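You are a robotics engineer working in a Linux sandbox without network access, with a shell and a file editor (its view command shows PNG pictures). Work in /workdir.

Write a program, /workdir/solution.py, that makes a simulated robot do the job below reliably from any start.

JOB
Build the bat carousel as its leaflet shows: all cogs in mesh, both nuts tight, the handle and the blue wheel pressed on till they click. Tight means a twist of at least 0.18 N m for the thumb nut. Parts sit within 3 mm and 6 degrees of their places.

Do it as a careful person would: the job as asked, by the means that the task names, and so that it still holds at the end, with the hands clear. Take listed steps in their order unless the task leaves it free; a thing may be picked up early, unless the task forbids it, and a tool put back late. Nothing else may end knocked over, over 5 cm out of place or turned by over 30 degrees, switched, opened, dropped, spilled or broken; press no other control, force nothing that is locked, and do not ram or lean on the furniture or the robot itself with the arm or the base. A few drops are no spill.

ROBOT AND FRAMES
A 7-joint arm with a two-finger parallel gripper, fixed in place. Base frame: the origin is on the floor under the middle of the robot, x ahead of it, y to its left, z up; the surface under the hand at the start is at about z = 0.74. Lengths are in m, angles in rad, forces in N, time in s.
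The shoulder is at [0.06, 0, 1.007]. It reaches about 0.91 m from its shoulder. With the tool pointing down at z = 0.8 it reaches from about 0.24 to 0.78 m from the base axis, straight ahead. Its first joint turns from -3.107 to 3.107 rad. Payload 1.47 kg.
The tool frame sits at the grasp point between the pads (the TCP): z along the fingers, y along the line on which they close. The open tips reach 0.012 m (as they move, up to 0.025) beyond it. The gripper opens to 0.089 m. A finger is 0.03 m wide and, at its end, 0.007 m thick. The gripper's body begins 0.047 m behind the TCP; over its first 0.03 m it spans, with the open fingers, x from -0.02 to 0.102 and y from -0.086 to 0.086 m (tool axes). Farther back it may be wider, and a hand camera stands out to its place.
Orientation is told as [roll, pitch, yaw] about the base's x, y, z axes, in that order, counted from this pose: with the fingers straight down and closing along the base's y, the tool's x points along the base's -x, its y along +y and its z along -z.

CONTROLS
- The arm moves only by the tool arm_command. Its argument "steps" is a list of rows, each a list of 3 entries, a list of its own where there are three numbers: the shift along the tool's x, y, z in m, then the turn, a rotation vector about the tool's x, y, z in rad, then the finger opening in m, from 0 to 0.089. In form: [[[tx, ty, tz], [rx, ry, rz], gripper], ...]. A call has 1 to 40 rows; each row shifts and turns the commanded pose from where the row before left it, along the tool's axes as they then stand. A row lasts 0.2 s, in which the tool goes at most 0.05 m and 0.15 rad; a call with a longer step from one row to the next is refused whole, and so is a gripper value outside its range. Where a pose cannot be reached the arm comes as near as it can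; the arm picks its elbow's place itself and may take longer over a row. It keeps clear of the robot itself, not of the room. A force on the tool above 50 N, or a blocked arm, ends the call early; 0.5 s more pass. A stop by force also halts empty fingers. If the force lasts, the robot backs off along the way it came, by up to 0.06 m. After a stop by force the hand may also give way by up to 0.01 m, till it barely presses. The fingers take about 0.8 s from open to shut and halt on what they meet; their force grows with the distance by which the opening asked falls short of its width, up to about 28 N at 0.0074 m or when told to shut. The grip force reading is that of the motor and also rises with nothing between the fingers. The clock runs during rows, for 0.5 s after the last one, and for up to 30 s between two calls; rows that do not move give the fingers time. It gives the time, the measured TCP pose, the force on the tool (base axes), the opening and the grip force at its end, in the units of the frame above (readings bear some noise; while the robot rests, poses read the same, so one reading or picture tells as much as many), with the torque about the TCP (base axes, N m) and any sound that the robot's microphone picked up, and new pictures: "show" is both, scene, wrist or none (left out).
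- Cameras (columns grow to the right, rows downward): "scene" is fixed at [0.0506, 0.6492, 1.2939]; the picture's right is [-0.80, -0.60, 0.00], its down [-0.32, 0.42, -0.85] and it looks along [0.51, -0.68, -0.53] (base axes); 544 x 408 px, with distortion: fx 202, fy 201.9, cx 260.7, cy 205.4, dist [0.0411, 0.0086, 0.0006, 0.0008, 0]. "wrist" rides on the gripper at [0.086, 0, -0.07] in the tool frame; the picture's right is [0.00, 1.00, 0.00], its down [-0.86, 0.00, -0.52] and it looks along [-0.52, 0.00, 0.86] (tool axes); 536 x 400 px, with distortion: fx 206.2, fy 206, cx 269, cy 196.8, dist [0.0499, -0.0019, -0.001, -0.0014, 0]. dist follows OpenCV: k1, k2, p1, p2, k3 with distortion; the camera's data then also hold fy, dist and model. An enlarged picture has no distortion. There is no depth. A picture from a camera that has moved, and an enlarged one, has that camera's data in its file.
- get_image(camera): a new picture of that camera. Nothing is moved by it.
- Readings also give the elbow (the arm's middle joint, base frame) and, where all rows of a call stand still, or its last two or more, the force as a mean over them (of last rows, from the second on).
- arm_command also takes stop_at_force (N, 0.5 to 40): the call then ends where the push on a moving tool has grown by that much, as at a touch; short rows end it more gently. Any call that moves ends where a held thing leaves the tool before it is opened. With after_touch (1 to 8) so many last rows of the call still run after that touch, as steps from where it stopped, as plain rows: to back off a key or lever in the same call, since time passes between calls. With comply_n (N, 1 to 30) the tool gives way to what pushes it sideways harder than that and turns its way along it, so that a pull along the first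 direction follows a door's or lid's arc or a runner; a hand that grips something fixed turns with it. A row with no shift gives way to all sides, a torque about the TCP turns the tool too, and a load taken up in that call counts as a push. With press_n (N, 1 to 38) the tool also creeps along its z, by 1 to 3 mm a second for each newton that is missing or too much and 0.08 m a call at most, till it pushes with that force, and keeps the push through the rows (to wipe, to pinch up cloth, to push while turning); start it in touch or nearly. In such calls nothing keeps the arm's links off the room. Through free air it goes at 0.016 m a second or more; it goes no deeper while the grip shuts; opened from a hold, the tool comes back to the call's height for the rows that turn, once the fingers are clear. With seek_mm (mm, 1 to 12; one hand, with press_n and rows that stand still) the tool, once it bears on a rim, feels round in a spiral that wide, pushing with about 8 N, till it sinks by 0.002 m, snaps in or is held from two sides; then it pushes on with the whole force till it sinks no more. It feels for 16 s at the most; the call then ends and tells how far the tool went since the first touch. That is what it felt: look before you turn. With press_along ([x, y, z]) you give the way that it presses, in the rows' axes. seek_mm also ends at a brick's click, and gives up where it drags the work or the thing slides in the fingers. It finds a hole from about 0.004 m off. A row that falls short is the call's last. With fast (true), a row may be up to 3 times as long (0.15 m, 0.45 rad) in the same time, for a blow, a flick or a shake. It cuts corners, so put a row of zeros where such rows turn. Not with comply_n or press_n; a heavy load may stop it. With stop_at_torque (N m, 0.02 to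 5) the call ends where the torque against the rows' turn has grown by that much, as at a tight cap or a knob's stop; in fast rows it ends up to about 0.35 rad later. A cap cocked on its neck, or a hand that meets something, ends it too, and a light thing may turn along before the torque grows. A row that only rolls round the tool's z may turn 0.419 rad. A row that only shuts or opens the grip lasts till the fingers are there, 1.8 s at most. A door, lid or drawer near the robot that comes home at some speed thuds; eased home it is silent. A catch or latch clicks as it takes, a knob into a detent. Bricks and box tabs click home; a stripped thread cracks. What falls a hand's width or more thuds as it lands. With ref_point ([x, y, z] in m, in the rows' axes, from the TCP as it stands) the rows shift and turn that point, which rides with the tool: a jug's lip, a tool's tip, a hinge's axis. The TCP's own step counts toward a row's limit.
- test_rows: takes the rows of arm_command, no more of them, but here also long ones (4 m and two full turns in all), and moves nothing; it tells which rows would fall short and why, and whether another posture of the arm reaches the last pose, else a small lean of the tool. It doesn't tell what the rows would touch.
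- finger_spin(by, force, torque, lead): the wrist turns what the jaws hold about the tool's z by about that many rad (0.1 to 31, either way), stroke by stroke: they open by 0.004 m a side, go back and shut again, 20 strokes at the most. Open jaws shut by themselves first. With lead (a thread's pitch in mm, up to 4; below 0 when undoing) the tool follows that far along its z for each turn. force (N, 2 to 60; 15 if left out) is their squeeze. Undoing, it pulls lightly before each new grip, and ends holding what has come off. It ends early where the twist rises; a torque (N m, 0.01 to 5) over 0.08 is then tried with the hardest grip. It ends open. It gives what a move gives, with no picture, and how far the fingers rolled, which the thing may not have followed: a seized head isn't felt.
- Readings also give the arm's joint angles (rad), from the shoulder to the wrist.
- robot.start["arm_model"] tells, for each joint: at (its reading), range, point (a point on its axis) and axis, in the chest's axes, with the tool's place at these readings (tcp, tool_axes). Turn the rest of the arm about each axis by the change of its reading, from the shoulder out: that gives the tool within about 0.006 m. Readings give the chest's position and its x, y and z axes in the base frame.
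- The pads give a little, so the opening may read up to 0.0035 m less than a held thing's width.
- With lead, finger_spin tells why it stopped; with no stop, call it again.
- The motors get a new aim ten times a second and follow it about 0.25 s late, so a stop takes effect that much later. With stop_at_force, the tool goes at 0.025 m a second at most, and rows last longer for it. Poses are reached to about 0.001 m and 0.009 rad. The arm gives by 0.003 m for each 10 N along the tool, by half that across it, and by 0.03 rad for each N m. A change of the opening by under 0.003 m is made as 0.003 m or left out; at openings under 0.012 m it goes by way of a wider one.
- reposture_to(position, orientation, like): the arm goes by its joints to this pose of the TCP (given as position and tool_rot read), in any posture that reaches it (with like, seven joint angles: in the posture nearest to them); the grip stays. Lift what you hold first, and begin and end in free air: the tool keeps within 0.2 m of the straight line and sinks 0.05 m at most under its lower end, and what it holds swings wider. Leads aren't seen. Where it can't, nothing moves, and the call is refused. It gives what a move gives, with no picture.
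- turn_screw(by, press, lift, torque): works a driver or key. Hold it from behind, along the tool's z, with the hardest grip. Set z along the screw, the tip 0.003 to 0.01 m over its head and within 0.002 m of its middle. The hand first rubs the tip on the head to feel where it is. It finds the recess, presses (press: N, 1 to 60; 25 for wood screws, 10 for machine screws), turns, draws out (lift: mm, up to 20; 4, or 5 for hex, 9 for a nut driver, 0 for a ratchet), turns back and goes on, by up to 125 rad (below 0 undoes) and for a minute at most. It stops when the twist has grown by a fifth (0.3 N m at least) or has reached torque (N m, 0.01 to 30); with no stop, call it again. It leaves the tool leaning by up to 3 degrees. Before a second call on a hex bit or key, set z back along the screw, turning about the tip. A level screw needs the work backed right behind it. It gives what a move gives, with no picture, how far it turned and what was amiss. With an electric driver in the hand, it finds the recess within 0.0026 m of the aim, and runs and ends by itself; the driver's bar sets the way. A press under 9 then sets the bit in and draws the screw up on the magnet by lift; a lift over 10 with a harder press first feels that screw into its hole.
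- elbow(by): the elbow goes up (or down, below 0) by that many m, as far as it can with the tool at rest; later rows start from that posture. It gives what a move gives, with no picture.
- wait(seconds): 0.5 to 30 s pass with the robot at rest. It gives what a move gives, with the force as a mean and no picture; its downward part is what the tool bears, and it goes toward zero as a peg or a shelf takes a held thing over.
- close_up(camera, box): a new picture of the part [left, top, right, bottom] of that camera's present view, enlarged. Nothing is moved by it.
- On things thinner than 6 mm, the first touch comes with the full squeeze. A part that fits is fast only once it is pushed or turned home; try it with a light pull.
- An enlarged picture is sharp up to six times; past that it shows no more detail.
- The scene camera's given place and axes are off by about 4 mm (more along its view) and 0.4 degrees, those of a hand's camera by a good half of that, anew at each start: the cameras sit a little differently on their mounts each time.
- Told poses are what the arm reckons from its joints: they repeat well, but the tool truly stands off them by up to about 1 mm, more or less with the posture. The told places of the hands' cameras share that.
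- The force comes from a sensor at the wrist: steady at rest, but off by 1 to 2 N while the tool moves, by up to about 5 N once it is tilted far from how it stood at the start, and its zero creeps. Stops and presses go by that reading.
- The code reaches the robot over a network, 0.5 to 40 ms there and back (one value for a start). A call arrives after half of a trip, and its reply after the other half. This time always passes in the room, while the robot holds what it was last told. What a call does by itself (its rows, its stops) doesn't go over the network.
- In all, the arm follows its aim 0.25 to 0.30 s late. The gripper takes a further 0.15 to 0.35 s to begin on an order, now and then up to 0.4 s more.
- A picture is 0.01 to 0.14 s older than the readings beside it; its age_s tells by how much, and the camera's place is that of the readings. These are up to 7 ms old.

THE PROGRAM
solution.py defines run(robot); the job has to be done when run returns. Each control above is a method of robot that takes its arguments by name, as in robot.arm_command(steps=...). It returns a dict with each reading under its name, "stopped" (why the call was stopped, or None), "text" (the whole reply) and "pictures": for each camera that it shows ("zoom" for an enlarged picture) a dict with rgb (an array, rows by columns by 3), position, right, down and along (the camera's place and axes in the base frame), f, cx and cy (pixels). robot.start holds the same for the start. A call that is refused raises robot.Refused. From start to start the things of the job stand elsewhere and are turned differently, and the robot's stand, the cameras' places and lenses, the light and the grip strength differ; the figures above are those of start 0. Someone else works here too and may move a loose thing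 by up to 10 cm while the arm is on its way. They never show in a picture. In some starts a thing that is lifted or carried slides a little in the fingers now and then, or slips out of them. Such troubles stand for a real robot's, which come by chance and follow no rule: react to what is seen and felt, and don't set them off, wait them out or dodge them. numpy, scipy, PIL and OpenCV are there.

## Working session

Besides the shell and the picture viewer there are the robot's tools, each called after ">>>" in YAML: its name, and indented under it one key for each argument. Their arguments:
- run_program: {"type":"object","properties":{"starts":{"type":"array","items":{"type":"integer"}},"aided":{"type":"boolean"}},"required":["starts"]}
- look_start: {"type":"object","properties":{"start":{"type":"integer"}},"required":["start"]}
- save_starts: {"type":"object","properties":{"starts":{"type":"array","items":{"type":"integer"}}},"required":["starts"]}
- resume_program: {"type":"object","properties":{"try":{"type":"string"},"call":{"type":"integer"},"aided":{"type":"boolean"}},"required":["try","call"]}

Start 0 reads:
time_s: 0.0
position: [0.4246, -0.0612, 1.0505]
tool_rot: [0.0, 0.0, 0.0]
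force: [0.0, 0.0, 0.0]
wrist_torque: [0.0, 0.0, 0.0]
finger_gap: 0.0888
grip_force: 0.0
joint angles: [-1.499, -0.803, 0.927, 2.124, 0.613, 1.573, 2.393]
elbow: [0.0881, 0.1911, 1.2329]
chest position: [-0.0, 0.0001, 1.0071]
chest axes: [[1.0, 0.0004, 0.0], [-0.0004, 1.0, 0.0], [0.0, 0.0, 1.0]]
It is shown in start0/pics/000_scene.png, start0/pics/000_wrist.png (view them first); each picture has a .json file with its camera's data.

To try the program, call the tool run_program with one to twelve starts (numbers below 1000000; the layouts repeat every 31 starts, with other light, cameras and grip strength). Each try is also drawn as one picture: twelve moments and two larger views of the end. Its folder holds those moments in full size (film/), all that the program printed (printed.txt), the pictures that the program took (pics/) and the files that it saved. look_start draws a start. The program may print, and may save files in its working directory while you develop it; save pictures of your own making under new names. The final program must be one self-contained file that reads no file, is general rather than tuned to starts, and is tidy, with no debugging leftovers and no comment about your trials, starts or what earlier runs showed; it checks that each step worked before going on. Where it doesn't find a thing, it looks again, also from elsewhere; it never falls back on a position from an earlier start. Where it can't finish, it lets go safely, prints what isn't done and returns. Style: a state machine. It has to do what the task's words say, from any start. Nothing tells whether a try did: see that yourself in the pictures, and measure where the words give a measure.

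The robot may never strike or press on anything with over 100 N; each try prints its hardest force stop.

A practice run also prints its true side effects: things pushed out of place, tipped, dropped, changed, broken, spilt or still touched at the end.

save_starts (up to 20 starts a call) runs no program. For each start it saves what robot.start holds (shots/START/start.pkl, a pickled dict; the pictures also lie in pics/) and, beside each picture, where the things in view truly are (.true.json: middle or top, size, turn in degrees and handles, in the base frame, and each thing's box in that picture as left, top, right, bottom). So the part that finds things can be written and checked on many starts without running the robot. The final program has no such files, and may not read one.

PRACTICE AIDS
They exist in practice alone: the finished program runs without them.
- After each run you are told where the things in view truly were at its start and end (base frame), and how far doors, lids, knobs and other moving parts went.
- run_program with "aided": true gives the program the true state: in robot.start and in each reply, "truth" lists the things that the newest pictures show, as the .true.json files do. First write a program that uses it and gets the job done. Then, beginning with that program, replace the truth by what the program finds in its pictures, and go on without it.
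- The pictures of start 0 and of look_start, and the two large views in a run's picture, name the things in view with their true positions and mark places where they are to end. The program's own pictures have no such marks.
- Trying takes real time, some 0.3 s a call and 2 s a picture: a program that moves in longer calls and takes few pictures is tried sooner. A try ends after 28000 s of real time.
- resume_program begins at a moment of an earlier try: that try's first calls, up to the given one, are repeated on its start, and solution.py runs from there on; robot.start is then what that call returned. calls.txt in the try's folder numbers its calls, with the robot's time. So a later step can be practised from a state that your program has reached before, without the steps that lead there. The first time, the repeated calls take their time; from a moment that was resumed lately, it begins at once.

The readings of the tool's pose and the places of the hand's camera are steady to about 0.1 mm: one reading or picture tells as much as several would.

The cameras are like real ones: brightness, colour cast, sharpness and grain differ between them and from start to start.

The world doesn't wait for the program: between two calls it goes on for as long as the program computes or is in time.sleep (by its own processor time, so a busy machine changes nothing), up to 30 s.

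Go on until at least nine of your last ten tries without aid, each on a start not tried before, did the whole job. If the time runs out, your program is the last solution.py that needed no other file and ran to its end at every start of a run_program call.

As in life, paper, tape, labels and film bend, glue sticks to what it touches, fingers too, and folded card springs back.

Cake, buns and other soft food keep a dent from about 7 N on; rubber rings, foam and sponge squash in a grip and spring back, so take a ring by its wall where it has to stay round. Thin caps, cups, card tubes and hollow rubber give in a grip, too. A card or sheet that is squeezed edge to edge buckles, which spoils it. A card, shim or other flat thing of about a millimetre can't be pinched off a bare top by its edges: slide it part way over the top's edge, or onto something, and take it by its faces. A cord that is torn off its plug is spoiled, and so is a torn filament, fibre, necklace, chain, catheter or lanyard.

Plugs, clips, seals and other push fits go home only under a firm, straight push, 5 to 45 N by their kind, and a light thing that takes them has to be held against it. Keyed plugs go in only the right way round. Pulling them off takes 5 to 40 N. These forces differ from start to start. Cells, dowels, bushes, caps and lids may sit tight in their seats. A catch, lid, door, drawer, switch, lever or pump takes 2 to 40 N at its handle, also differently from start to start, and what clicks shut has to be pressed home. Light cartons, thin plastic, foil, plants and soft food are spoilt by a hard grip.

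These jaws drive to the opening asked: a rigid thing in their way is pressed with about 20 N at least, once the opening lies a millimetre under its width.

```bash
cd /workdir; ls -laR . | head -50; cat start0/pics/*.json; nproc; free -g; python3 -V; python3 -c "import cv2, scipy, numpy; print(cv2.__version__, scipy.__version__, numpy.__version__)"
```

```text
.:
total 16
drwxr-xr-x  4 agent agent 4096 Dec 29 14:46 .
drwxr-xr-x 22 root  root  4096 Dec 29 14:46 ..
drwxr-xr-x  2 agent agent 4096 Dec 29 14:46 pics
drwxr-xr-x  3 agent agent 4096 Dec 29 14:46 start0

./pics:
total 8
drwxr-xr-x 2 agent agent 4096 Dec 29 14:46 .
drwxr-xr-x 4 agent agent 4096 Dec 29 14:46 ..

./start0:
total 12
drwxr-xr-x 3 agent agent 4096 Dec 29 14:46 .
drwxr-xr-x 4 agent agent 4096 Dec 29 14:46 ..
drwxr-xr-x 2 agent agent 4096 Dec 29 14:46 pics

./start0/pics:
total 592
drwxr-xr-x 2 agent agent   4096 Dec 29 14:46 .
drwxr-xr-x 3 agent agent   4096 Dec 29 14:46 ..
-rw-r--r-- 1 agent agent    276 Jan  1  1970 000_scene.json
-rw-r--r-- 1 agent agent 269090 Jan  1  1970 000_scene.png
-rw-r--r-- 1 agent agent    275 Jan  1  1970 000_wrist.json
-rw-r--r-- 1 agent agent 316721 Jan  1  1970 000_wrist.png
{"position": [0.0506, 0.6492, 1.2939], "right": [-0.8025, -0.5967, 0.0], "down": [-0.3155, 0.4243, -0.8487], "along": [0.5064, -0.6811, -0.5288], "f": 202.0, "cx": 260.7, "cy": 205.4, "fy": 201.9, "dist": [0.0411, 0.0086, 0.0006, 0.0008, 0], "model": "radial", "age_s": 0.079}{"position": [0.3386, -0.0617, 1.1206], "right": [0.0005, 1.0, -0.0002], "down": [0.8555, -0.0003, 0.518], "along": [0.518, -0.0004, -0.8555], "f": 206.2, "cx": 269.0, "cy": 196.8, "fy": 206.0, "dist": [0.0499, -0.0019, -0.001, -0.0014, 0], "model": "radial", "age_s": 0.039}2
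               total        used        free      shared  buff/cache   available
Mem:               3           0           3           0           0           3
Swap:              0           0           0
Python 3.13.15
4.12.0 1.16.1 2.3.5
```

View /workdir/start0/pics/000_scene.png

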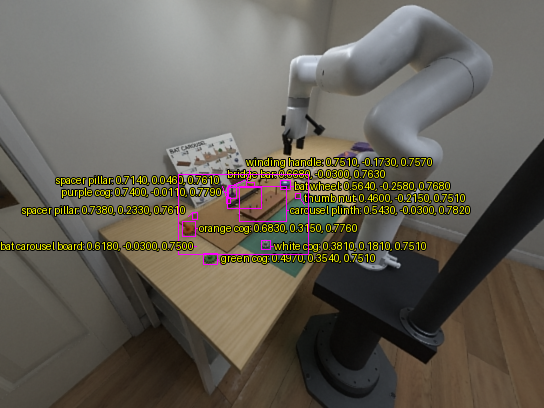

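View /workdir/start0/pics/000_wrist.png

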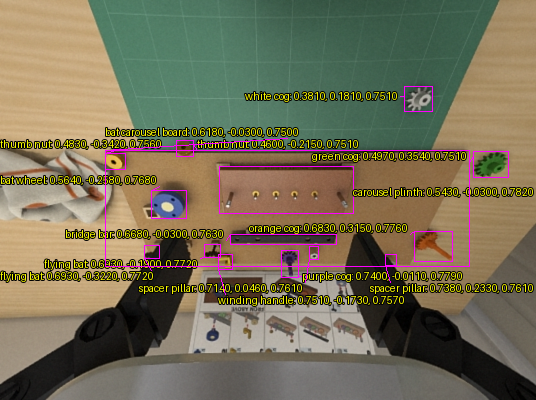

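>>> save_starts:
  starts: [0,1,2,3,4,5,6,7,8,9,10,11,12,13,14,15,16,17,18,19]

```text
shots/0: start.pkl, pics/000_scene.true.json, pics/000_wrist.true.json
shots/1: start.pkl, pics/000_scene.true.json, pics/000_wrist.true.json
shots/2: start.pkl, pics/000_scene.true.json, pics/000_wrist.true.json
shots/3: start.pkl, pics/000_scene.true.json, pics/000_wrist.true.json
shots/4: start.pkl, pics/000_scene.true.json, pics/000_wrist.true.json
shots/5: start.pkl, pics/000_scene.true.json, pics/000_wrist.true.json
shots/6: start.pkl, pics/000_scene.true.json, pics/000_wrist.true.json
shots/7: start.pkl, pics/000_scene.true.json, pics/000_wrist.true.json
shots/8: start.pkl, pics/000_scene.true.json, pics/000_wrist.true.json
shots/9: start.pkl, pics/000_scene.true.json, pics/000_wrist.true.json
shots/10: start.pkl, pics/000_scene.true.json, pics/000_wrist.true.json
shots/11: start.pkl, pics/000_scene.true.json, pics/000_wrist.true.json
shots/12: start.pkl, pics/000_scene.true.json, pics/000_wrist.true.json
shots/13: start.pkl, pics/000_scene.true.json, pics/000_wrist.true.json
shots/14: start.pkl, pics/000_scene.true.json, pics/000_wrist.true.json
shots/15: start.pkl, pics/000_scene.true.json, pics/000_wrist.true.json
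shots/16: start.pkl, pics/000_scene.true.json, pics/000_wrist.true.json
shots/17: start.pkl, pics/000_scene.true.json, pics/000_wrist.true.json
shots/18: start.pkl, pics/000_scene.true.json, pics/000_wrist.true.json
shots/19: start.pkl, pics/000_scene.true.json, pics/000_wrist.true.json
```

>>> look_start:
  start: 1

```text
time_s: 0.0
position: [0.4515, -0.0074, 1.0761]
tool_rot: [0.0, 0.002, 0.004]
force: [0.0, 0.0, 0.0]
wrist_torque: [0.0, 0.0, 0.0]
finger_gap: 0.0888
grip_force: 0.1
joint angles: [1.389, -0.735, -0.977, 1.988, -0.588, 1.613, -2.616]
elbow: [0.0712, -0.1799, 1.2438]
chest position: [0.0001, -0.0001, 1.007]
chest axes: [[1.0, 0.0004, 0.0], [-0.0004, 1.0, 0.0], [0.0, 0.0, 1.0]]
pictures: runs/002_start1/pics/000_scene.png, runs/002_start1/pics/000_wrist.png
```

```bash
cd /workdir; ls -R shots/0 runs; cat shots/0/pics/000_wrist.true.json; echo; cat shots/0/pics/000_scene.true.json; python3 -c "
import pickle
d=pickle.load(open('shots/0/start.pkl','rb'))
for k,v in d.items():
    if k!='pictures': print(k, repr(v))
for k,v in d['pictures'].items(): print(k, {a:(b if a!='rgb' else b.shape) for a,b in v.items()})
"
```

```text
runs:
002_start1

runs/002_start1:
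pics

runs/002_start1/pics:
000_scene.json
000_scene.png
000_wrist.json
000_wrist.png

shots/0:
pics
start.pkl

shots/0/pics:
000_scene.json
000_scene.png
000_scene.true.json
000_wrist.json
000_wrist.png
000_wrist.true.json
{"time_s": 0.0, "things": [{"name": "orange cog", "centre": [0.683, 0.315, 0.776], "size": [0.053, 0.053, 0.06], "yaw": 32.0, "tilt": 16, "foot_top_z": [0.737, 0.815], "box": [414, 231, 452, 261]}, {"name": "white cog", "centre": [0.381, 0.181, 0.751], "size": [0.035, 0.034, 0.022], "yaw": -121.0, "tilt": 0, "foot_top_z": [0.74, 0.762], "box": [404, 86, 432, 111]}, {"name": "green cog", "centre": [0.497, 0.354, 0.751], "size": [0.047, 0.047, 0.022], "yaw": -109.0, "tilt": 0, "foot_top_z": [0.74, 0.762], "box": [473, 151, 508, 177]}, {"name": "purple cog", "centre": [0.74, -0.011, 0.779], "size": [0.041, 0.041, 0.06], "yaw": 132.0, "tilt": 0, "foot_top_z": [0.749, 0.809], "box": [281, 250, 298, 277]}, {"name": "spacer pillar", "centre": [0.738, 0.233, 0.761], "size": [0.018, 0.018, 0.025], "yaw": -136.0, "tilt": 0, "foot_top_z": [0.749, 0.774], "box": [385, 254, 396, 265]}, {"name": "spacer pillar", "centre": [0.714, 0.046, 0.761], "size": [0.018, 0.018, 0.025], "yaw": 85.0, "tilt": 0, "foot_top_z": [0.749, 0.774], "box": [309, 246, 318, 259]}, {"name": "bridge bar", "centre": [0.668, -0.03, 0.763], "size": [0.24, 0.022, 0.008], "yaw": -90.0, "tilt": 0, "foot_top_z": [0.759, 0.767], "box": [230, 234, 336, 244]}, {"name": "flying bat", "centre": [0.693, -0.19, 0.772], "size": [0.034, 0.006, 0.046], "yaw": -90.0, "tilt": 0, "foot_top_z": [0.749, 0.795], "box": [204, 244, 220, 257]}, {"name": "flying bat", "centre": [0.693, -0.322, 0.772], "size": [0.034, 0.006, 0.046], "yaw": -90.0, "tilt": 0, "foot_top_z": [0.749, 0.795], "box": [144, 245, 159, 258]}, {"name":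 "thumb nut", "centre": [0.483, -0.342, 0.756], "size": [0.028, 0.028, 0.014], "yaw": -102.0, "tilt": 0, "foot_top_z": [0.749, 0.763], "box": [105, 153, 125, 169]}, {"name": "thumb nut", "centre": [0.46, -0.215, 0.751], "size": [0.028, 0.028, 0.014], "yaw": 88.0, "tilt": 45, "foot_top_z": [0.736, 0.767], "box": [176, 140, 193, 156]}, {"name": "winding handle", "centre": [0.751, -0.173, 0.757], "size": [0.038, 0.018, 0.03], "yaw": 3.0, "tilt": 90, "foot_top_z": [0.746, 0.768], "box": [218, 254, 232, 269]}, {"name": "bat wheel", "centre": [0.564, -0.258, 0.768], "size": [0.058, 0.058, 0.038], "yaw": -70.0, "tilt": 0, "foot_top_z": [0.749, 0.787], "box": [151, 190, 186, 218]}, {"name": "carousel plinth", "centre": [0.543, -0.03, 0.782], "size": [0.25, 0.1, 0.067], "yaw": -90.0, "tilt": 0, "foot_top_z": [0.749, 0.816], "box": [219, 166, 353, 213]}, {"name": "bat carousel board", "centre": [0.618, -0.03, 0.75], "size": [0.66, 0.3, 0.021], "yaw": -90.0, "tilt": 0, "foot_top_z": [0.74, 0.761], "box": [105, 150, 469, 266]}]}
{"time_s": 0.0, "things": [{"name": "orange cog", "centre": [0.683, 0.315, 0.776], "size": [0.053, 0.053, 0.06], "yaw": 32.0, "tilt": 16, "foot_top_z": [0.737, 0.815], "box": [182, 221, 195, 236]}, {"name": "white cog", "centre": [0.381, 0.181, 0.751], "size": [0.035, 0.034, 0.022], "yaw": -121.0, "tilt": 0, "foot_top_z": [0.74, 0.762], "box": [261, 240, 270, 249]}, {"name": "green cog", "centre": [0.497, 0.354, 0.751], "size": [0.047, 0.047, 0.022], "yaw": -109.0, "tilt": 0, "foot_top_z": [0.74, 0.762], "box": [203, 253, 217, 264]}, {"name": "purple cog", "centre": [0.74, -0.011, 0.779], "size": [0.041, 0.041, 0.06], "yaw": 132.0, "tilt": 0, "foot_top_z": [0.749, 0.809], "box": [228, 185, 236, 198]}, {"name": "spacer pillar", "centre": [0.738, 0.233, 0.761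], "size": [0.018, 0.018, 0.025], "yaw": -136.0, "tilt": 0, "foot_top_z": [0.749, 0.774], "box": [192, 212, 197, 219]}, {"name": "spacer pillar", "centre": [0.714, 0.046, 0.761], "size": [0.018, 0.018, 0.025], "yaw": 85.0, "tilt": 0, "foot_top_z": [0.749, 0.774], "box": [226, 197, 230, 203]}, {"name": "bridge bar", "centre": [0.668, -0.03, 0.763], "size": [0.24, 0.022, 0.008], "yaw": -90.0, "tilt": 0, "foot_top_z": [0.759, 0.767], "box": [227, 187, 261, 208]}, {"name": "flying bat", "centre": [0.693, -0.19, 0.772], "size": [0.034, 0.006, 0.046], "yaw": -90.0, "tilt": 0, "foot_top_z": [0.749, 0.795]}, {"name": "flying bat", "centre": [0.693, -0.322, 0.772], "size": [0.034, 0.006, 0.046], "yaw": -90.0, "tilt": 0, "foot_top_z": [0.749, 0.795]}, {"name": "thumb nut", "centre": [0.483, -0.342, 0.756], "size": [0.028, 0.028, 0.014], "yaw": -102.0, "tilt": 0, "foot_top_z": [0.749, 0.763]}, {"name": "thumb nut", "centre": [0.46, -0.215, 0.751], "size": [0.028, 0.028, 0.014], "yaw": 88.0, "tilt": 45, "foot_top_z": [0.736, 0.767], "box": [295, 193, 300, 198]}, {"name": "winding handle", "centre": [0.751, -0.173, 0.757], "size": [0.038, 0.018, 0.03], "yaw": 3.0, "tilt": 90, "foot_top_z": [0.746, 0.768], "box": [246, 182, 254, 186]}, {"name": "bat wheel", "centre": [0.564, -0.258, 0.768], "size": [0.058, 0.058, 0.038], "yaw": -70.0, "tilt": 0, "foot_top_z": [0.749, 0.787], "box": [280, 180, 290, 189]}, {"name": "carousel plinth", "centre": [0.543, -0.03, 0.782], "size": [0.25, 0.1, 0.067], "yaw": -90.0, "tilt": 0, "foot_top_z": [0.749, 0.816], "box": [239, 186, 286, 221]}, {"name": "bat carousel board", "centre": [0.618, -0.03, 0.75], "size": [0.66, 0.3, 0.021], "yaw": -90.0, "tilt": 0, "foot_top_z": [0.74, 0.761], "box": [178, 174, 308, 254]}]}stopped None
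text 'time_s: 0.0\nposition: [0.4246, -0.0612, 1.0505]\ntool_rot: [0.0, 0.0, 0.0]\nforce: [0.0, 0.0, 0.0]\nwrist_torque: [0.0, 0.0, 0.0]\nfinger_gap: 0.0888\ngrip_force: 0.0\njoint angles: [-1.499, -0.803, 0.927, 2.124, 0.613, 1.573, 2.393]\nelbow: [0.0881, 0.1911, 1.2329]\nchest position: [-0.0, 0.0001, 1.0071]\nchest axes: [[1.0, 0.0004, 0.0], [-0.0004, 1.0, 0.0], [0.0, 0.0, 1.0]]'
time_s 0.0
position [0.4246, -0.0612, 1.0505]
tool_rot [0.0, 0.0, 0.0]
force [0.0, 0.0, 0.0]
wrist_torque [0.0, 0.0, 0.0]
finger_gap 0.0888
grip_force 0.0
joint angles [-1.499, -0.803, 0.927, 2.124, 0.613, 1.573, 2.393]
elbow [0.0881, 0.1911, 1.2329]
chest position [-0.0, 0.0001, 1.0071]
chest axes [[1.0, 0.0004, 0.0], [-0.0004, 1.0, 0.0], [0.0, 0.0, 1.0]]
arm_model {'at': [-1.49889, -0.80215, 0.92747, 2.12407, 0.61209, 1.57289, 2.39232], 'range': [[-3.05433, 3.05433], [-2.02458, 2.05949], [-3.05433, 3.05433], [-0.05236, 3.15905], [-3.05433, 3.05433], [-1.65806, 3.10669], [-3.05433, 3.05433]], 'point': [[0.06, 0.0, 0.0], [0.06, 0.0, 0.0], [0.0449, 0.2101, 0.2037], [0.0883, 0.1913, 0.2263], [0.3692, -0.0095, 0.2903], [0.3692, -0.0095, 0.2903], [0.4248, -0.0613, 0.1932]], 'axis': [[0.0, 0.0, 1.0], [0.9974, 0.0719, 0.0], [-0.0517, 0.717, 0.6952], [0.5583, 0.5979, -0.5752], [0.7317, -0.6817, 0.0016], [0.6817, 0.7317, -0.0007], [-0.0008, -0.0001, -1.0]], 'slides': [False, False, False, False, False, False, False], 'tcp': [0.4246, -0.0614, 0.0434], 'tool_axes': [[-1.0, 0.0008, 0.0008], [0.0008, 1.0, -0.0001], [-0.0008, -0.0001, -1.0]]}
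scene {'position': array([0.0506, 0.6492, 1.2939]), 'right': array([-0.8025, -0.5967,  0.    ]), 'down': array([-0.3155,  0.4243, -0.8487]), 'along': array([ 0.5064, -0.6811, -0.5288]), 'f': 202.0, 'cx': 260.7, 'cy': 205.4, 'fy': 201.9, 'dist': array([0.0411, 0.0086, 0.0006, 0.0008, 0.    ]), 'model': 'radial', 'age_s': 0.079, 'rgb': (408, 544, 3)}
wrist {'position': array([ 0.3386, -0.0617,  1.1206]), 'right': array([ 5.e-04,  1.e+00, -2.e-04]), 'down': array([ 8.555e-01, -3.000e-04,  5.180e-01]), 'along': array([ 5.180e-01, -4.000e-04, -8.555e-01]), 'f': 206.2, 'cx': 269.0, 'cy': 196.8, 'fy': 206.0, 'dist': array([ 0.0499, -0.0019, -0.001 , -0.0014,  0.    ]), 'model': 'radial', 'age_s': 0.039, 'rgb': (400, 536, 3)}
```

View /workdir/runs/002_start1/pics/000_wrist.png

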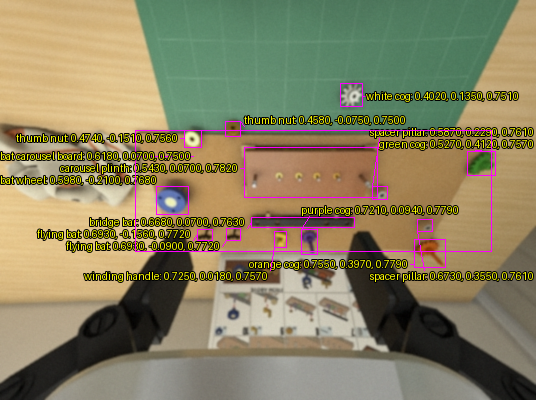

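View /workdir/runs/002_start1/pics/000_scene.png

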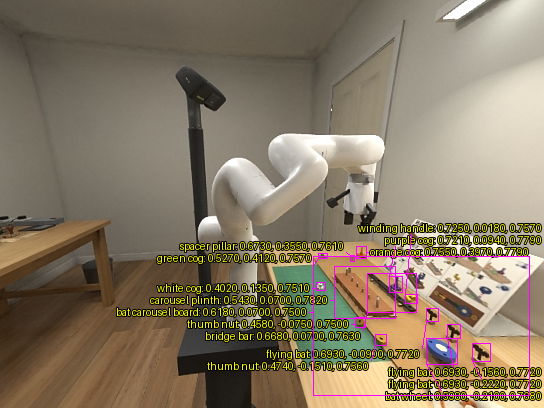

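>>> save_starts:
  starts: [20,21,22,23,24,25,26,27,28,29,30,31,32,33,34,35,36,37,38,39]

```text
shots/20: start.pkl, pics/000_scene.true.json, pics/000_wrist.true.json
shots/21: start.pkl, pics/000_scene.true.json, pics/000_wrist.true.json
shots/22: start.pkl, pics/000_scene.true.json, pics/000_wrist.true.json
shots/23: start.pkl, pics/000_scene.true.json, pics/000_wrist.true.json
shots/24: start.pkl, pics/000_scene.true.json, pics/000_wrist.true.json
shots/25: start.pkl, pics/000_scene.true.json, pics/000_wrist.true.json
shots/26: start.pkl, pics/000_scene.true.json, pics/000_wrist.true.json
shots/27: start.pkl, pics/000_scene.true.json, pics/000_wrist.true.json
shots/28: start.pkl, pics/000_scene.true.json, pics/000_wrist.true.json
shots/29: start.pkl, pics/000_scene.true.json, pics/000_wrist.true.json
shots/30: start.pkl, pics/000_scene.true.json, pics/000_wrist.true.json
shots/31: start.pkl, pics/000_scene.true.json, pics/000_wrist.true.json
shots/32: start.pkl, pics/000_scene.true.json, pics/000_wrist.true.json
shots/33: start.pkl, pics/000_scene.true.json, pics/000_wrist.true.json
shots/34: start.pkl, pics/000_scene.true.json, pics/000_wrist.true.json
shots/35: start.pkl, pics/000_scene.true.json, pics/000_wrist.true.json
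shots/36: start.pkl, pics/000_scene.true.json, pics/000_wrist.true.json
shots/37: start.pkl, pics/000_scene.true.json, pics/000_wrist.true.json
shots/38: start.pkl, pics/000_scene.true.json, pics/000_wrist.true.json
shots/39: start.pkl, pics/000_scene.true.json, pics/000_wrist.true.json
```

```bash
cd /workdir; cat > tab.py <<'E'
import json,pickle,sys
import numpy as np
def things(s):
    out={}
    L=[]
    for c in ('wrist','scene'):
        for t in json.load(open(f'shots/{s}/pics/000_{c}.true.json'))['things']:
            k=(t['name'],tuple(t['centre']))
            if k not in out: out[k]=t; L.append(t)
    return L
if __name__=='__main__':
  for s in map(int,sys.argv[1:]):
    d=pickle.load(open(f'shots/{s}/start.pkl','rb'))
    print('==',s,d['position'],d['tool_rot'],d['joint angles'],d['chest position'],'scene',d['pictures']['scene']['position'], d['pictures']['wrist']['f'])
    for t in sorted(things(s),key=lambda t:t['name']):
        print('  ',t['name'],t['centre'],t['size'],t['yaw'],t['tilt'],t['foot_top_z'], {k:v for k,v in t.items() if k not in('name','centre','size','yaw','tilt','foot_top_z','box')} or '')
E
python3 tab.py 1 2 3 4 5 6
```

```text
== 1 [0.4515, -0.0074, 1.0761] [0.0, 0.002, 0.004] [1.389, -0.735, -0.977, 1.988, -0.588, 1.613, -2.616] [0.0001, -0.0001, 1.007] scene [ 0.0501 -0.6488  1.2943] 206.2
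   bat carousel board [0.618, 0.07, 0.75] [0.66, 0.3, 0.021] -90.0 0 [0.74, 0.761] 
   bat wheel [0.598, -0.21, 0.768] [0.058, 0.058, 0.038] -90.0 0 [0.749, 0.787] 
   bridge bar [0.668, 0.07, 0.763] [0.24, 0.022, 0.008] -90.0 0 [0.759, 0.767] 
   carousel plinth [0.543, 0.07, 0.782] [0.25, 0.1, 0.067] -90.0 0 [0.749, 0.816] 
   flying bat [0.693, -0.09, 0.772] [0.034, 0.006, 0.046] -90.0 0 [0.749, 0.795] 
   flying bat [0.693, -0.156, 0.772] [0.034, 0.006, 0.046] -90.0 0 [0.749, 0.795] 
   flying bat [0.693, -0.222, 0.772] [0.034, 0.006, 0.046] -90.0 0 [0.749, 0.795] 
   green cog [0.527, 0.412, 0.757] [0.047, 0.047, 0.022] 172.0 16 [0.739, 0.775] 
   orange cog [0.755, 0.397, 0.779] [0.053, 0.053, 0.06] -137.0 0 [0.749, 0.809] 
   purple cog [0.721, 0.094, 0.779] [0.041, 0.041, 0.06] 147.0 0 [0.749, 0.809] 
   spacer pillar [0.673, 0.355, 0.761] [0.018, 0.018, 0.025] -46.0 0 [0.749, 0.774] 
   spacer pillar [0.587, 0.229, 0.761] [0.018, 0.018, 0.025] -139.0 0 [0.749, 0.774] 
   thumb nut [0.458, -0.075, 0.75] [0.028, 0.028, 0.014] 100.0 42 [0.733, 0.768] 
   thumb nut [0.474, -0.151, 0.756] [0.028, 0.028, 0.014] 42.0 0 [0.749, 0.763] 
   white cog [0.402, 0.135, 0.751] [0.035, 0.034, 0.022] 93.0 0 [0.74, 0.762] 
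   winding handle [0.725, 0.018, 0.757] [0.038, 0.018, 0.03] -17.0 90 [0.746, 0.768] 
== 2 [0.4635, -0.1685, 1.0948] [-0.002, 0.0, 0.0] [-0.728, -0.145, 0.304, 1.826, 0.042, 1.454, 2.709] [0.0002, 0.0001, 1.0071] scene [ 0.0508 -0.6498  1.4536] 206.2
   bat wheel [0.598, -0.21, 0.768] [0.058, 0.058, 0.038] -90.0 0 [0.749, 0.787] 
   bridge bar [0.668, 0.07, 0.763] [0.24, 0.022, 0.008] -90.0 0 [0.759, 0.767] 
   carousel plinth [0.543, 0.07, 0.782] [0.25, 0.1, 0.067] -90.0 0 [0.749, 0.816] 
   flying bat [0.693, -0.09, 0.772] [0.034, 0.006, 0.046] -90.0 0 [0.749, 0.795] 
   flying bat [0.693, -0.156, 0.772] [0.034, 0.006, 0.046] -90.0 0 [0.749, 0.795] 
   flying bat [0.693, -0.222, 0.772] [0.034, 0.006, 0.046] -90.0 0 [0.749, 0.795] 
   green cog [0.518, 0.383, 0.76] [0.047, 0.047, 0.022] -28.0 0 [0.749, 0.771] 
   orange cog [0.666, 0.399, 0.779] [0.053, 0.053, 0.06] -30.0 0 [0.749, 0.809] 
   purple cog [0.739, -0.024, 0.779] [0.041, 0.041, 0.06] 71.0 0 [0.749, 0.809] 
   spacer pillar [0.722, 0.338, 0.761] [0.018, 0.018, 0.025] -70.0 0 [0.749, 0.774] 
   spacer pillar [0.669, 0.283, 0.761] [0.018, 0.018, 0.025] 31.0 0 [0.749, 0.774] Traceback (most recent call last):
  File "/workdir/tab.py", line 16, in <module>
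    print('  ',t['name'],t['centre'],t['size'],t['yaw'],t['tilt'],t['foot_top_z'], {k:v for k,v in t.items() if k not in('name','centre','size','yaw','tilt','foot_top_z','box')} or '')
                                     ~^^^^^^^^
KeyError: 'size'
```

```bash
cd /workdir; cat > tab.py <<'E'
import json,pickle,sys
import numpy as np
def things(s):
    out={}
    L=[]
    for c in ('wrist','scene'):
        for t in json.load(open(f'shots/{s}/pics/000_{c}.true.json'))['things']:
            k=(t['name'],tuple(t.get('centre',[])))
            if k not in out: out[k]=t; L.append(t)
    return L
if __name__=='__main__':
  for s in map(int,sys.argv[1:]):
    d=pickle.load(open(f'shots/{s}/start.pkl','rb'))
    print('==',s,d['position'],d['joint angles'],'scene',d['pictures']['scene']['position'], d['pictures']['wrist']['f'])
    for t in sorted(things(s),key=lambda t:t['name']):
        if 'size' not in t: print('  ',t); continue
        print('  ',t['name'],t['centre'],t['yaw'],t['tilt'],t['foot_top_z'], {k:v for k,v in t.items() if k not in('name','centre','size','yaw','tilt','foot_top_z','box')} or '')
E
python3 tab.py 2 3 4 31 32
cat > tab2.py <<'E'
from tab import *
from collections import defaultdict
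D=defaultdict(list)
for s in range(31):
    for t in things(s):
        if 'size' in t: D[t['name']].append((s,t))
        else: print(s,t)
for n,L in D.items():
    c=np.array([t['centre'] for s,t in L])
    print(n,len(L),c.min(0),c.max(0),set(tuple(t['size']) for s,t in L), 'tilts',[(s,t['tilt']) for s,t in L if t['tilt']])
E
python3 tab2.py
```

```text
== 2 [0.4635, -0.1685, 1.0948] [-0.728, -0.145, 0.304, 1.826, 0.042, 1.454, 2.709] scene [ 0.0508 -0.6498  1.4536] 206.2
   bat wheel [0.598, -0.21, 0.768] -90.0 0 [0.749, 0.787] 
   bridge bar [0.668, 0.07, 0.763] -90.0 0 [0.759, 0.767] 
   carousel plinth [0.543, 0.07, 0.782] -90.0 0 [0.749, 0.816] 
   flying bat [0.693, -0.09, 0.772] -90.0 0 [0.749, 0.795] 
   flying bat [0.693, -0.156, 0.772] -90.0 0 [0.749, 0.795] 
   flying bat [0.693, -0.222, 0.772] -90.0 0 [0.749, 0.795] 
   green cog [0.518, 0.383, 0.76] -28.0 0 [0.749, 0.771] 
   orange cog [0.666, 0.399, 0.779] -30.0 0 [0.749, 0.809] 
   purple cog [0.739, -0.024, 0.779] 71.0 0 [0.749, 0.809] 
   spacer pillar [0.722, 0.338, 0.761] -70.0 0 [0.749, 0.774] 
   spacer pillar [0.669, 0.283, 0.761] 31.0 0 [0.749, 0.774] 
   {'name': 'tea towel', 'centre': [0.548, -0.403, 0.76], 'corners': [[0.472, -0.502, 0.759], [0.612, -0.507, 0.748], [0.619, -0.334, 0.758], [0.502, -0.27, 0.741]], 'top_z': 0.816, 'own_corners': [[0.541, -0.535, 0.741], [0.607, -0.421, 0.742], [0.491, -0.298, 0.741], [0.521, -0.487, 0.759]], 'lies_open': 0.23, 'box': [86, 123, 222, 199]}
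   thumb nut [0.425, -0.028, 0.747] 120.0 0 [0.74, 0.754] 
   thumb nut [0.338, -0.003, 0.747] -106.0 0 [0.74, 0.754] 
   white cog [0.471, 0.268, 0.76] 164.0 0 [0.749, 0.771] 
   winding handle [0.607, -0.089, 0.757] -96.0 90 [0.746, 0.768] 
== 3 [0.4116, -0.211, 1.0999] [-0.688, -0.227, 0.127, 1.897, 0.028, 1.471, 2.576] scene [ 0.0506 -0.649   1.2941] 206.2
   bat wheel [0.595, -0.186, 0.768] -81.0 0 [0.749, 0.787] 
   bridge bar [0.668, 0.07, 0.763] -90.0 0 [0.759, 0.767] 
   flying bat [0.693, -0.09, 0.772] -90.0 0 [0.749, 0.795] 
   flying bat [0.693, -0.156, 0.772] -90.0 0 [0.749, 0.795] 
   flying bat [0.693, -0.222, 0.772] -90.0 0 [0.749, 0.795] 
   green cog [0.45, 0.458, 0.751] 91.0 0 [0.74, 0.762] 
   orange cog [0.645, 0.393, 0.779] 44.0 0 [0.749, 0.809] 
   purple cog [0.683, 0.24, 0.779] 81.0 0 [0.749, 0.809] 
   spacer pillar [0.753, 0.293, 0.761] -94.0 0 [0.749, 0.774] 
   spacer pillar [0.747, 0.185, 0.761] 96.0 0 [0.749, 0.774] 
   {'name': 'tea towel', 'centre': [0.548, -0.403, 0.76], 'corners': [[0.472, -0.502, 0.759], [0.612, -0.507, 0.748], [0.619, -0.334, 0.758], [0.502, -0.27, 0.741]], 'top_z': 0.816, 'own_corners': [[0.541, -0.536, 0.741], [0.607, -0.421, 0.742], [0.491, -0.298, 0.741], [0.52, -0.488, 0.759]], 'lies_open': 0.23, 'box': [124, 149, 244, 215]}
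   thumb nut [0.313, -0.094, 0.747] 34.0 0 [0.74, 0.754] 
   thumb nut [0.499, -0.149, 0.756] -147.0 0 [0.749, 0.763] 
   white cog [0.392, 0.025, 0.751] 135.0 0 [0.74, 0.762] 
   winding handle [0.712, 0.071, 0.757] -90.0 90 [0.746, 0.768] 
== 4 [0.3915, -0.0181, 1.0998] [1.278, -0.895, -0.78, 2.07, -0.593, 1.761, -2.545] scene [0.2208 0.6493 1.294 ] 206.2
   bat carousel board [0.618, 0.02, 0.75] -90.0 0 [0.74, 0.761] 
   bat wheel [0.789, -0.296, 0.759] -110.0 50 [0.716, 0.803] 
   bridge bar [0.668, 0.02, 0.763] -90.0 0 [0.759, 0.767] 
   carousel plinth [0.543, 0.02, 0.782] -90.0 0 [0.749, 0.816] 
   flying bat [0.693, -0.14, 0.772] -90.0 0 [0.749, 0.795] 
   flying bat [0.693, -0.206, 0.772] -90.0 0 [0.749, 0.795] 
   green cog [0.414, 0.294, 0.751] -41.0 0 [0.74, 0.762] 
   orange cog [0.636, 0.309, 0.779] -93.0 0 [0.749, 0.809] 
   purple cog [0.755, -0.003, 0.779] -99.0 0 [0.749, 0.809] 
   spacer pillar [0.688, 0.298, 0.761] 71.0 0 [0.749, 0.774] 
   spacer pillar [0.746, 0.176, 0.761] -95.0 0 [0.749, 0.774] 
   thumb nut [0.458, 0.043, 0.749] -154.0 14 [0.737, 0.76] 
   thumb nut [0.411, -0.05, 0.747] -128.0 0 [0.74, 0.754] 
   white cog [0.348, 0.117, 0.751] 106.0 0 [0.74, 0.762] 
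   winding handle [0.622, -0.193, 0.757] -127.0 90 [0.746, 0.768] 
== 31 [0.4741, -0.2459, 0.9991] [-0.442, 0.019, -0.096, 1.925, 0.002, 1.196, 2.604] scene [0.22   0.649  1.2938] 206.2
   bat wheel [0.564, -0.258, 0.768] -70.0 0 [0.749, 0.787] 
   bridge bar [0.668, -0.03, 0.763] -90.0 0 [0.759, 0.767] 
   carousel plinth [0.543, -0.03, 0.782] -90.0 0 [0.749, 0.816] 
   flying bat [0.693, -0.19, 0.772] -90.0 0 [0.749, 0.795] 
   flying bat [0.693, -0.256, 0.772] -90.0 0 [0.749, 0.795] 
   flying bat [0.693, -0.322, 0.772] -90.0 0 [0.749, 0.795] 
   green cog [0.497, 0.354, 0.751] -109.0 0 [0.74, 0.762] 
   orange cog [0.683, 0.315, 0.776] 32.0 16 [0.737, 0.815] 
   purple cog [0.74, -0.011, 0.779] 132.0 0 [0.749, 0.809] 
   spacer pillar [0.738, 0.233, 0.761] -136.0 0 [0.749, 0.774] 
   spacer pillar [0.714, 0.046, 0.761] 85.0 0 [0.749, 0.774] 
   {'name': 'tea towel', 'centre': [0.548, -0.503, 0.76], 'corners': [[0.472, -0.602, 0.759], [0.612, -0.607, 0.748], [0.619, -0.434, 0.758], [0.502, -0.37, 0.741]], 'top_z': 0.816, 'own_corners': [[0.541, -0.636, 0.741], [0.607, -0.521, 0.742], [0.491, -0.398, 0.741], [0.52, -0.588, 0.759]], 'lies_open': 0.23, 'box': [12, 127, 196, 220]}
   thumb nut [0.483, -0.342, 0.756] -102.0 0 [0.749, 0.763] 
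   thumb nut [0.46, -0.215, 0.751] 88.0 45 [0.736, 0.767] 
   white cog [0.381, 0.181, 0.751] -121.0 0 [0.74, 0.762] 
   winding handle [0.751, -0.174, 0.757] 3.0 90 [0.746, 0.768] 
== 32 [0.3897, 0.0368, 1.0861] [1.356, -0.853, -0.771, 2.122, -0.56, 1.688, -2.426] scene [ 0.4003 -0.4993  1.4536] 206.2
   bat carousel board [0.618, 0.07, 0.75] -90.0 0 [0.74, 0.761] 
   bat wheel [0.598, -0.21, 0.768] -90.0 0 [0.749, 0.787] 
   bridge bar [0.668, 0.07, 0.763] -90.0 0 [0.759, 0.767] 
   carousel plinth [0.543, 0.07, 0.782] -90.0 0 [0.749, 0.816] 
   flying bat [0.693, -0.09, 0.772] -90.0 0 [0.749, 0.795] 
   flying bat [0.693, -0.156, 0.772] -90.0 0 [0.749, 0.795] 
   flying bat [0.693, -0.222, 0.772] -90.0 0 [0.749, 0.795] 
   green cog [0.527, 0.412, 0.757] 172.0 16 [0.739, 0.775] 
   orange cog [0.755, 0.397, 0.779] -137.0 0 [0.749, 0.809] 
   purple cog [0.721, 0.094, 0.779] 147.0 0 [0.749, 0.809] 
   spacer pillar [0.673, 0.355, 0.761] -46.0 0 [0.749, 0.774] 
   spacer pillar [0.587, 0.229, 0.761] -139.0 0 [0.749, 0.774] 
   thumb nut [0.458, -0.075, 0.75] 100.0 42 [0.733, 0.768] 
   thumb nut [0.474, -0.151, 0.756] 42.0 0 [0.749, 0.763] 
   white cog [0.402, 0.135, 0.751] 93.0 0 [0.74, 0.762] 
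   winding handle [0.725, 0.018, 0.757] -17.0 90 [0.746, 0.768] 
2 {'name': 'tea towel', 'centre': [0.548, -0.403, 0.76], 'corners': [[0.472, -0.502, 0.759], [0.612, -0.507, 0.748], [0.619, -0.334, 0.758], [0.502, -0.27, 0.741]], 'top_z': 0.816, 'own_corners': [[0.541, -0.535, 0.741], [0.607, -0.421, 0.742], [0.491, -0.298, 0.741], [0.521, -0.487, 0.759]], 'lies_open': 0.23, 'box': [86, 123, 222, 199]}
3 {'name': 'tea towel', 'centre': [0.548, -0.403, 0.76], 'corners': [[0.472, -0.502, 0.759], [0.612, -0.507, 0.748], [0.619, -0.334, 0.758], [0.502, -0.27, 0.741]], 'top_z': 0.816, 'own_corners': [[0.541, -0.536, 0.741], [0.607, -0.421, 0.742], [0.491, -0.298, 0.741], [0.52, -0.488, 0.759]], 'lies_open': 0.23, 'box': [124, 149, 244, 215]}
10 {'name': 'tea towel', 'centre': [0.548, -0.503, 0.76], 'corners': [[0.472, -0.602, 0.759], [0.612, -0.607, 0.748], [0.619, -0.434, 0.758], [0.502, -0.37, 0.741]], 'top_z': 0.816, 'own_corners': [[0.541, -0.636, 0.741], [0.607, -0.521, 0.742], [0.491, -0.398, 0.741], [0.52, -0.588, 0.759]], 'lies_open': 0.23, 'box': [110, 153, 252, 228]}
18 {'name': 'tea towel', 'centre': [0.548, -0.503, 0.76], 'corners': [[0.472, -0.602, 0.759], [0.612, -0.607, 0.748], [0.619, -0.434, 0.758], [0.502, -0.37, 0.741]], 'top_z': 0.816, 'own_corners': [[0.542, -0.635, 0.741], [0.608, -0.521, 0.742], [0.491, -0.398, 0.741], [0.521, -0.587, 0.759]], 'lies_open': 0.23, 'box': [99, 169, 224, 233]}
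19 {'name': 'tea towel', 'centre': [0.548, -0.403, 0.76], 'corners': [[0.472, -0.502, 0.759], [0.612, -0.507, 0.748], [0.619, -0.334, 0.758], [0.502, -0.27, 0.741]], 'top_z': 0.816, 'own_corners': [[0.541, -0.535, 0.741], [0.607, -0.421, 0.742], [0.491, -0.298, 0.741], [0.521, -0.487, 0.759]], 'lies_open': 0.23, 'box': [109, 162, 247, 233]}
20 {'name': 'tea towel', 'centre': [0.548, -0.453, 0.76], 'corners': [[0.472, -0.552, 0.759], [0.612, -0.557, 0.748], [0.619, -0.384, 0.758], [0.502, -0.32, 0.741]], 'top_z': 0.816, 'own_corners': [[0.541, -0.586, 0.741], [0.607, -0.471, 0.742], [0.491, -0.348, 0.741], [0.52, -0.538, 0.759]], 'lies_open': 0.23, 'box': [134, 184, 252, 245]}
24 {'name': 'tea towel', 'centre': [0.548, -0.503, 0.76], 'corners': [[0.472, -0.602, 0.759], [0.612, -0.607, 0.748], [0.619, -0.434, 0.758], [0.502, -0.37, 0.741]], 'top_z': 0.816, 'own_corners': [[0.542, -0.635, 0.741], [0.608, -0.521, 0.742], [0.491, -0.398, 0.741], [0.521, -0.587, 0.759]], 'lies_open': 0.23, 'box': [85, 164, 216, 230]}
26 {'name': 'tea towel', 'centre': [0.548, -0.403, 0.76], 'corners': [[0.472, -0.502, 0.759], [0.612, -0.507, 0.748], [0.619, -0.334, 0.758], [0.502, -0.27, 0.741]], 'top_z': 0.816, 'own_corners': [[0.541, -0.536, 0.741], [0.607, -0.421, 0.742], [0.491, -0.298, 0.741], [0.52, -0.488, 0.759]], 'lies_open': 0.23, 'box': [122, 140, 276, 223]}
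orange cog 31 [0.595 0.247 0.776] [0.78  0.487 0.779] {(0.053, 0.053, 0.06)} tilts [(0, 16), (7, 18), (11, 15), (17, 18), (22, 16), (23, 20), (24, 19), (26, 20), (30, 15)]
white cog 31 [ 0.338 -0.066  0.751] [0.559 0.298 0.76 ] {(0.035, 0.034, 0.022)} tilts []
green cog 31 [0.358 0.252 0.751] [0.585 0.486 0.76 ] {(0.047, 0.047, 0.022)} tilts [(1, 16), (6, 16), (7, 17), (9, 15), (12, 13), (14, 17), (16, 14), (18, 18), (20, 20), (25, 18), (27, 16), (28, 15)]
purple cog 31 [ 0.608 -0.117  0.779] [0.755 0.383 0.779] {(0.041, 0.041, 0.06)} tilts []
spacer pillar 61 [ 0.584 -0.154  0.748] [0.816 0.487 0.761] {(0.018, 0.018, 0.025)} tilts [(22, 90), (24, 90), (26, 90)]
bridge bar 31 [ 0.668 -0.03   0.763] [0.718 0.17  0.763] {(0.24, 0.022, 0.008)} tilts []
flying bat 91 [ 0.693 -0.322  0.772] [0.743 0.01  0.772] {(0.034, 0.006, 0.046)} tilts []
thumb nut 62 [ 0.313 -0.342  0.747] [0.554 0.164 0.756] {(0.028, 0.028, 0.014)} tilts [(0, 45), (1, 42), (4, 14), (11, 50), (19, 13), (25, 45), (26, 15)]
winding handle 31 [ 0.593 -0.241  0.757] [0.761 0.086 0.764] {(0.038, 0.018, 0.03)} tilts [(0, 90), (1, 90), (2, 90), (3, 90), (4, 90), (5, 90), (6, 90), (7, 90), (8, 90), (9, 90), (10, 90), (11, 90), (12, 90), (14, 90), (15, 90), (16, 90), (17, 90), (18, 90), (19, 90), (20, 90), (21, 90), (22, 90), (23, 90), (24, 90), (25, 90), (26, 90), (27, 90), (28, 90), (29, 90), (30, 90)]
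bat wheel 31 [ 0.564 -0.358  0.759] [ 0.791 -0.152  0.768] {(0.058, 0.058, 0.038)} tilts [(4, 50)]
carousel plinth 25 [ 0.543 -0.03   0.782] [0.593 0.17  0.782] {(0.25, 0.1, 0.067)} tilts []
bat carousel board 17 [ 0.618 -0.03   0.75 ] [0.668 0.17  0.75 ] {(0.66, 0.3, 0.021)} tilts []
```

```bash
cd /workdir; cat > base.py <<'E'
import numpy as np, cv2, pickle
from scipy.spatial.transform import Rotation as Rot
R0=np.diag([-1.,1,-1])
def rot_of(rpy): return Rot.from_euler('xyz',rpy).as_matrix()@R0
class Arm:
    def __init__(s,robot):
        s.r=robot; s.last=robot.start; s.p=np.array(robot.start['position']); s.R=rot_of(robot.start['tool_rot']); s.g=robot.start['finger_gap']
    def move(s,p=None,R=None,g=None,step=0.045,**kw):
        p=s.p if p is None else np.array(p,float); R=s.R if R is None else R; g=s.g if g is None else g
        rv=Rot.from_matrix(s.R.T@R).as_rotvec()
        n=int(max(1,np.ceil(np.linalg.norm(p-s.p)/step),np.ceil(np.linalg.norm(rv)/0.14)))
        rows=[];Rc=s.R.copy()
        for i in range(n):
            rows.append([list(Rc.T@((p-s.p)/n)),list(rv/n),g]); Rc=Rc@Rot.from_rotvec(rv/n).as_matrix()
        for i in range(0,n,40):
            s.last=s.r.arm_command(steps=[[list(map(float,a)),list(map(float,b)),float(c)] for a,b,c in rows[i:i+40]],**kw)
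        s.p,s.R,s.g=p,R,g
        return s.last
def save(name,pic):
    cv2.imwrite(name+'.png',pic['rgb'][:,:,::-1]); pickle.dump(pic,open(name+'.pkl','wb'))
E
cat > solution.py <<'E'
exec(open('/workdir/base.py').read()) if False else None
E
cat base.py > solution.py; cat >> solution.py <<'E'
def run(robot):
    a=Arm(robot)
    r=a.move([0.66,-0.03,1.0],rot_of([0,-0.5,0]),show='both'); print(r['text'])
    r=robot.close_up(camera='wrist',box=[134,40,402,240]); print(r['text']); print({k:(v if k!='rgb' else v.shape) for k,v in r['pictures']['zoom'].items()})
    for bx in ([150,40,280,140],[260,40,390,140],[150,130,280,230],[260,130,390,230]):
        r=robot.close_up(camera='wrist',box=bx)
    r=a.move([0.56,-0.03,0.95],rot_of([0,0.5,0]),show='both'); print(r['text'])
    for bx in ([134,40,402,240],[150,40,280,140],[260,40,390,140],[150,130,280,230],[260,130,390,230]):
        r=robot.close_up(camera='wrist',box=bx)
E
```

```text
(no output)
```

>>> run_program:
  starts: [0]
  aided: true

```text
start 0: the program ran to its end; ended at 4 s after 12 calls; force stops 0; side effects: none; picture: runs/004_start0/film.png
truly, at the start (base frame, m): orange cog middle [0.683, 0.315, 0.776], turned 32.0 degrees; white cog middle [0.381, 0.181, 0.751], turned -121.0 degrees; green cog middle [0.497, 0.354, 0.751], turned -109.0 degrees; purple cog middle [0.74, -0.011, 0.779], turned 132.0 degrees; spacer pillar middle [0.738, 0.233, 0.761], turned -136.0 degrees; spacer pillar middle [0.714, 0.046, 0.761], turned 85.0 degrees; bridge bar middle [0.668, -0.03, 0.763], turned -90.0 degrees; flying bat middle [0.693, -0.19, 0.772], turned -90.0 degrees; flying bat middle [0.693, -0.322, 0.772], turned -90.0 degrees; thumb nut middle [0.483, -0.342, 0.756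], turned -102.0 degrees; thumb nut middle [0.46, -0.215, 0.751], turned 88.0 degrees; winding handle middle [0.751, -0.173, 0.757], turned 3.0 degrees; bat wheel middle [0.564, -0.258, 0.768], turned -70.0 degrees; carousel plinth middle [0.543, -0.03, 0.782], turned -90.0 degrees; bat carousel board middle [0.618, -0.03, 0.75], turned -90.0 degrees
truly, at the end (base frame, m): orange cog middle [0.683, 0.315, 0.776], turned 32.0 degrees; white cog middle [0.381, 0.181, 0.751], turned -121.0 degrees; green cog middle [0.497, 0.354, 0.751], turned -109.0 degrees; purple cog middle [0.74, -0.011, 0.779], turned 132.0 degrees; spacer pillar middle [0.738, 0.233, 0.761], turned -136.0 degrees; spacer pillar middle [0.714, 0.046, 0.761], turned 85.0 degrees; bridge bar middle [0.668, -0.03, 0.763], turned -90.0 degrees; flying bat middle [0.693, -0.256, 0.772], turned -90.0 degrees; flying bat middle [0.693, -0.322, 0.772], turned -90.0 degrees; thumb nut middle [0.483, -0.342, 0.756], turned -102.0 degrees; thumb nut middle [0.46, -0.215, 0.751], turned 88.0 degrees; winding handle middle [0.751, -0.173, 0.757], turned 3.0 degrees; bat wheel middle [0.564, -0.258, 0.768], turned -70.0 degrees; carousel plinth middle [0.543, -0.03, 0.782], turned -90.0 degrees; bat carousel board middle [0.618, -0.03, 0.75], turned -90.0 degrees; bat carousel leaflet middle [0.898, -0.032, 0.873], turned -90.0 degrees
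time_s: 1.7
position: [0.6601, -0.0307, 1.0001]
tool_rot: [0.005, -0.492, 0.0]
force: [0.1, 0.0, 0.0]
wrist_torque: [-0.01, 0.0, -0.01]
finger_gap: 0.0888
grip_force: 0.1
joint angles: [-1.922, -0.712, 1.585, 1.922, 1.082, 0.908, 2.41]
elbow: [0.1751, 0.162, 1.2278]
joints allow a turn about the tool's z of: [0.698, -5.934]
chest position: [-0.0, 0.0001, 1.0071]
chest axes: [[1.0, 0.0, 0.0], [0.0, 1.0, 0.0], [0.0, 0.0, 1.0]]
2.02 times; it has an f, cx and cy of its own
{'position': array([ 0.5507, -0.0315,  1.0212]), 'right': array([-0.001 ,  1.    ,  0.0041]), 'down': array([ 0.5089, -0.003 ,  0.8609]), 'along': array([ 0.8609,  0.0029, -0.5089]), 'f': 416.8, 'cx': 269.1, 'cy': 308.2, 'age_s': 0.038, 'rgb': (396, 536, 3)}
time_s: 4.2
position: [0.5597, -0.0306, 0.9499]
tool_rot: [0.0, 0.499, -0.002]
force: [-0.1, 0.2, 0.0]
wrist_torque: [-0.03, -0.02, 0.01]
finger_gap: 0.0888
grip_force: 0.0
joint angles: [-2.489, -0.935, 1.895, 1.25, 0.632, 1.958, 2.632]
elbow: [0.285, 0.1099, 1.1679]
joints allow a turn about the tool's z of: [0.524, -6.109]
chest position: [-0.0, 0.0001, 1.0071]
chest axes: [[1.0, 0.0, 0.0], [0.0, 1.0, 0.0], [0.0, 0.0, 1.0]]
```

```bash
cd /workdir; ls -R runs/004_start0; cat runs/004_start0/calls.txt
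```

```text
runs/004_start0:
calls.txt
film
film.png
pics
printed.txt
solution.py

runs/004_start0/film:
00_0s.png
01_0s.png
02_2s.png
03_2s.png
04_2s.png
05_2s.png
06_4s.png
07_4s.png
08_4s.png
09_4s.png
10_4s.png
11_4s.png

runs/004_start0/pics:
000_scene.json
000_scene.png
000_wrist.json
000_wrist.png
001_scene.json
001_scene.png
001_wrist.json
001_wrist.png
002_zoom.json
002_zoom.png
003_zoom.json
003_zoom.png
004_zoom.json
004_zoom.png
005_zoom.json
005_zoom.png
006_zoom.json
006_zoom.png
007_scene.json
007_scene.png
007_wrist.json
007_wrist.png
008_zoom.json
008_zoom.png
009_zoom.json
009_zoom.png
010_zoom.json
010_zoom.png
011_zoom.json
011_zoom.png
012_zoom.json
012_zoom.png
1 1.7 s arm_command
2 1.8 s close_up
3 1.8 s close_up
4 1.8 s close_up
5 1.8 s close_up
6 1.9 s close_up
7 4.2 s arm_command
8 4.2 s close_up
9 4.2 s close_up
10 4.2 s close_up
11 4.2 s close_up
12 4.3 s close_up
```

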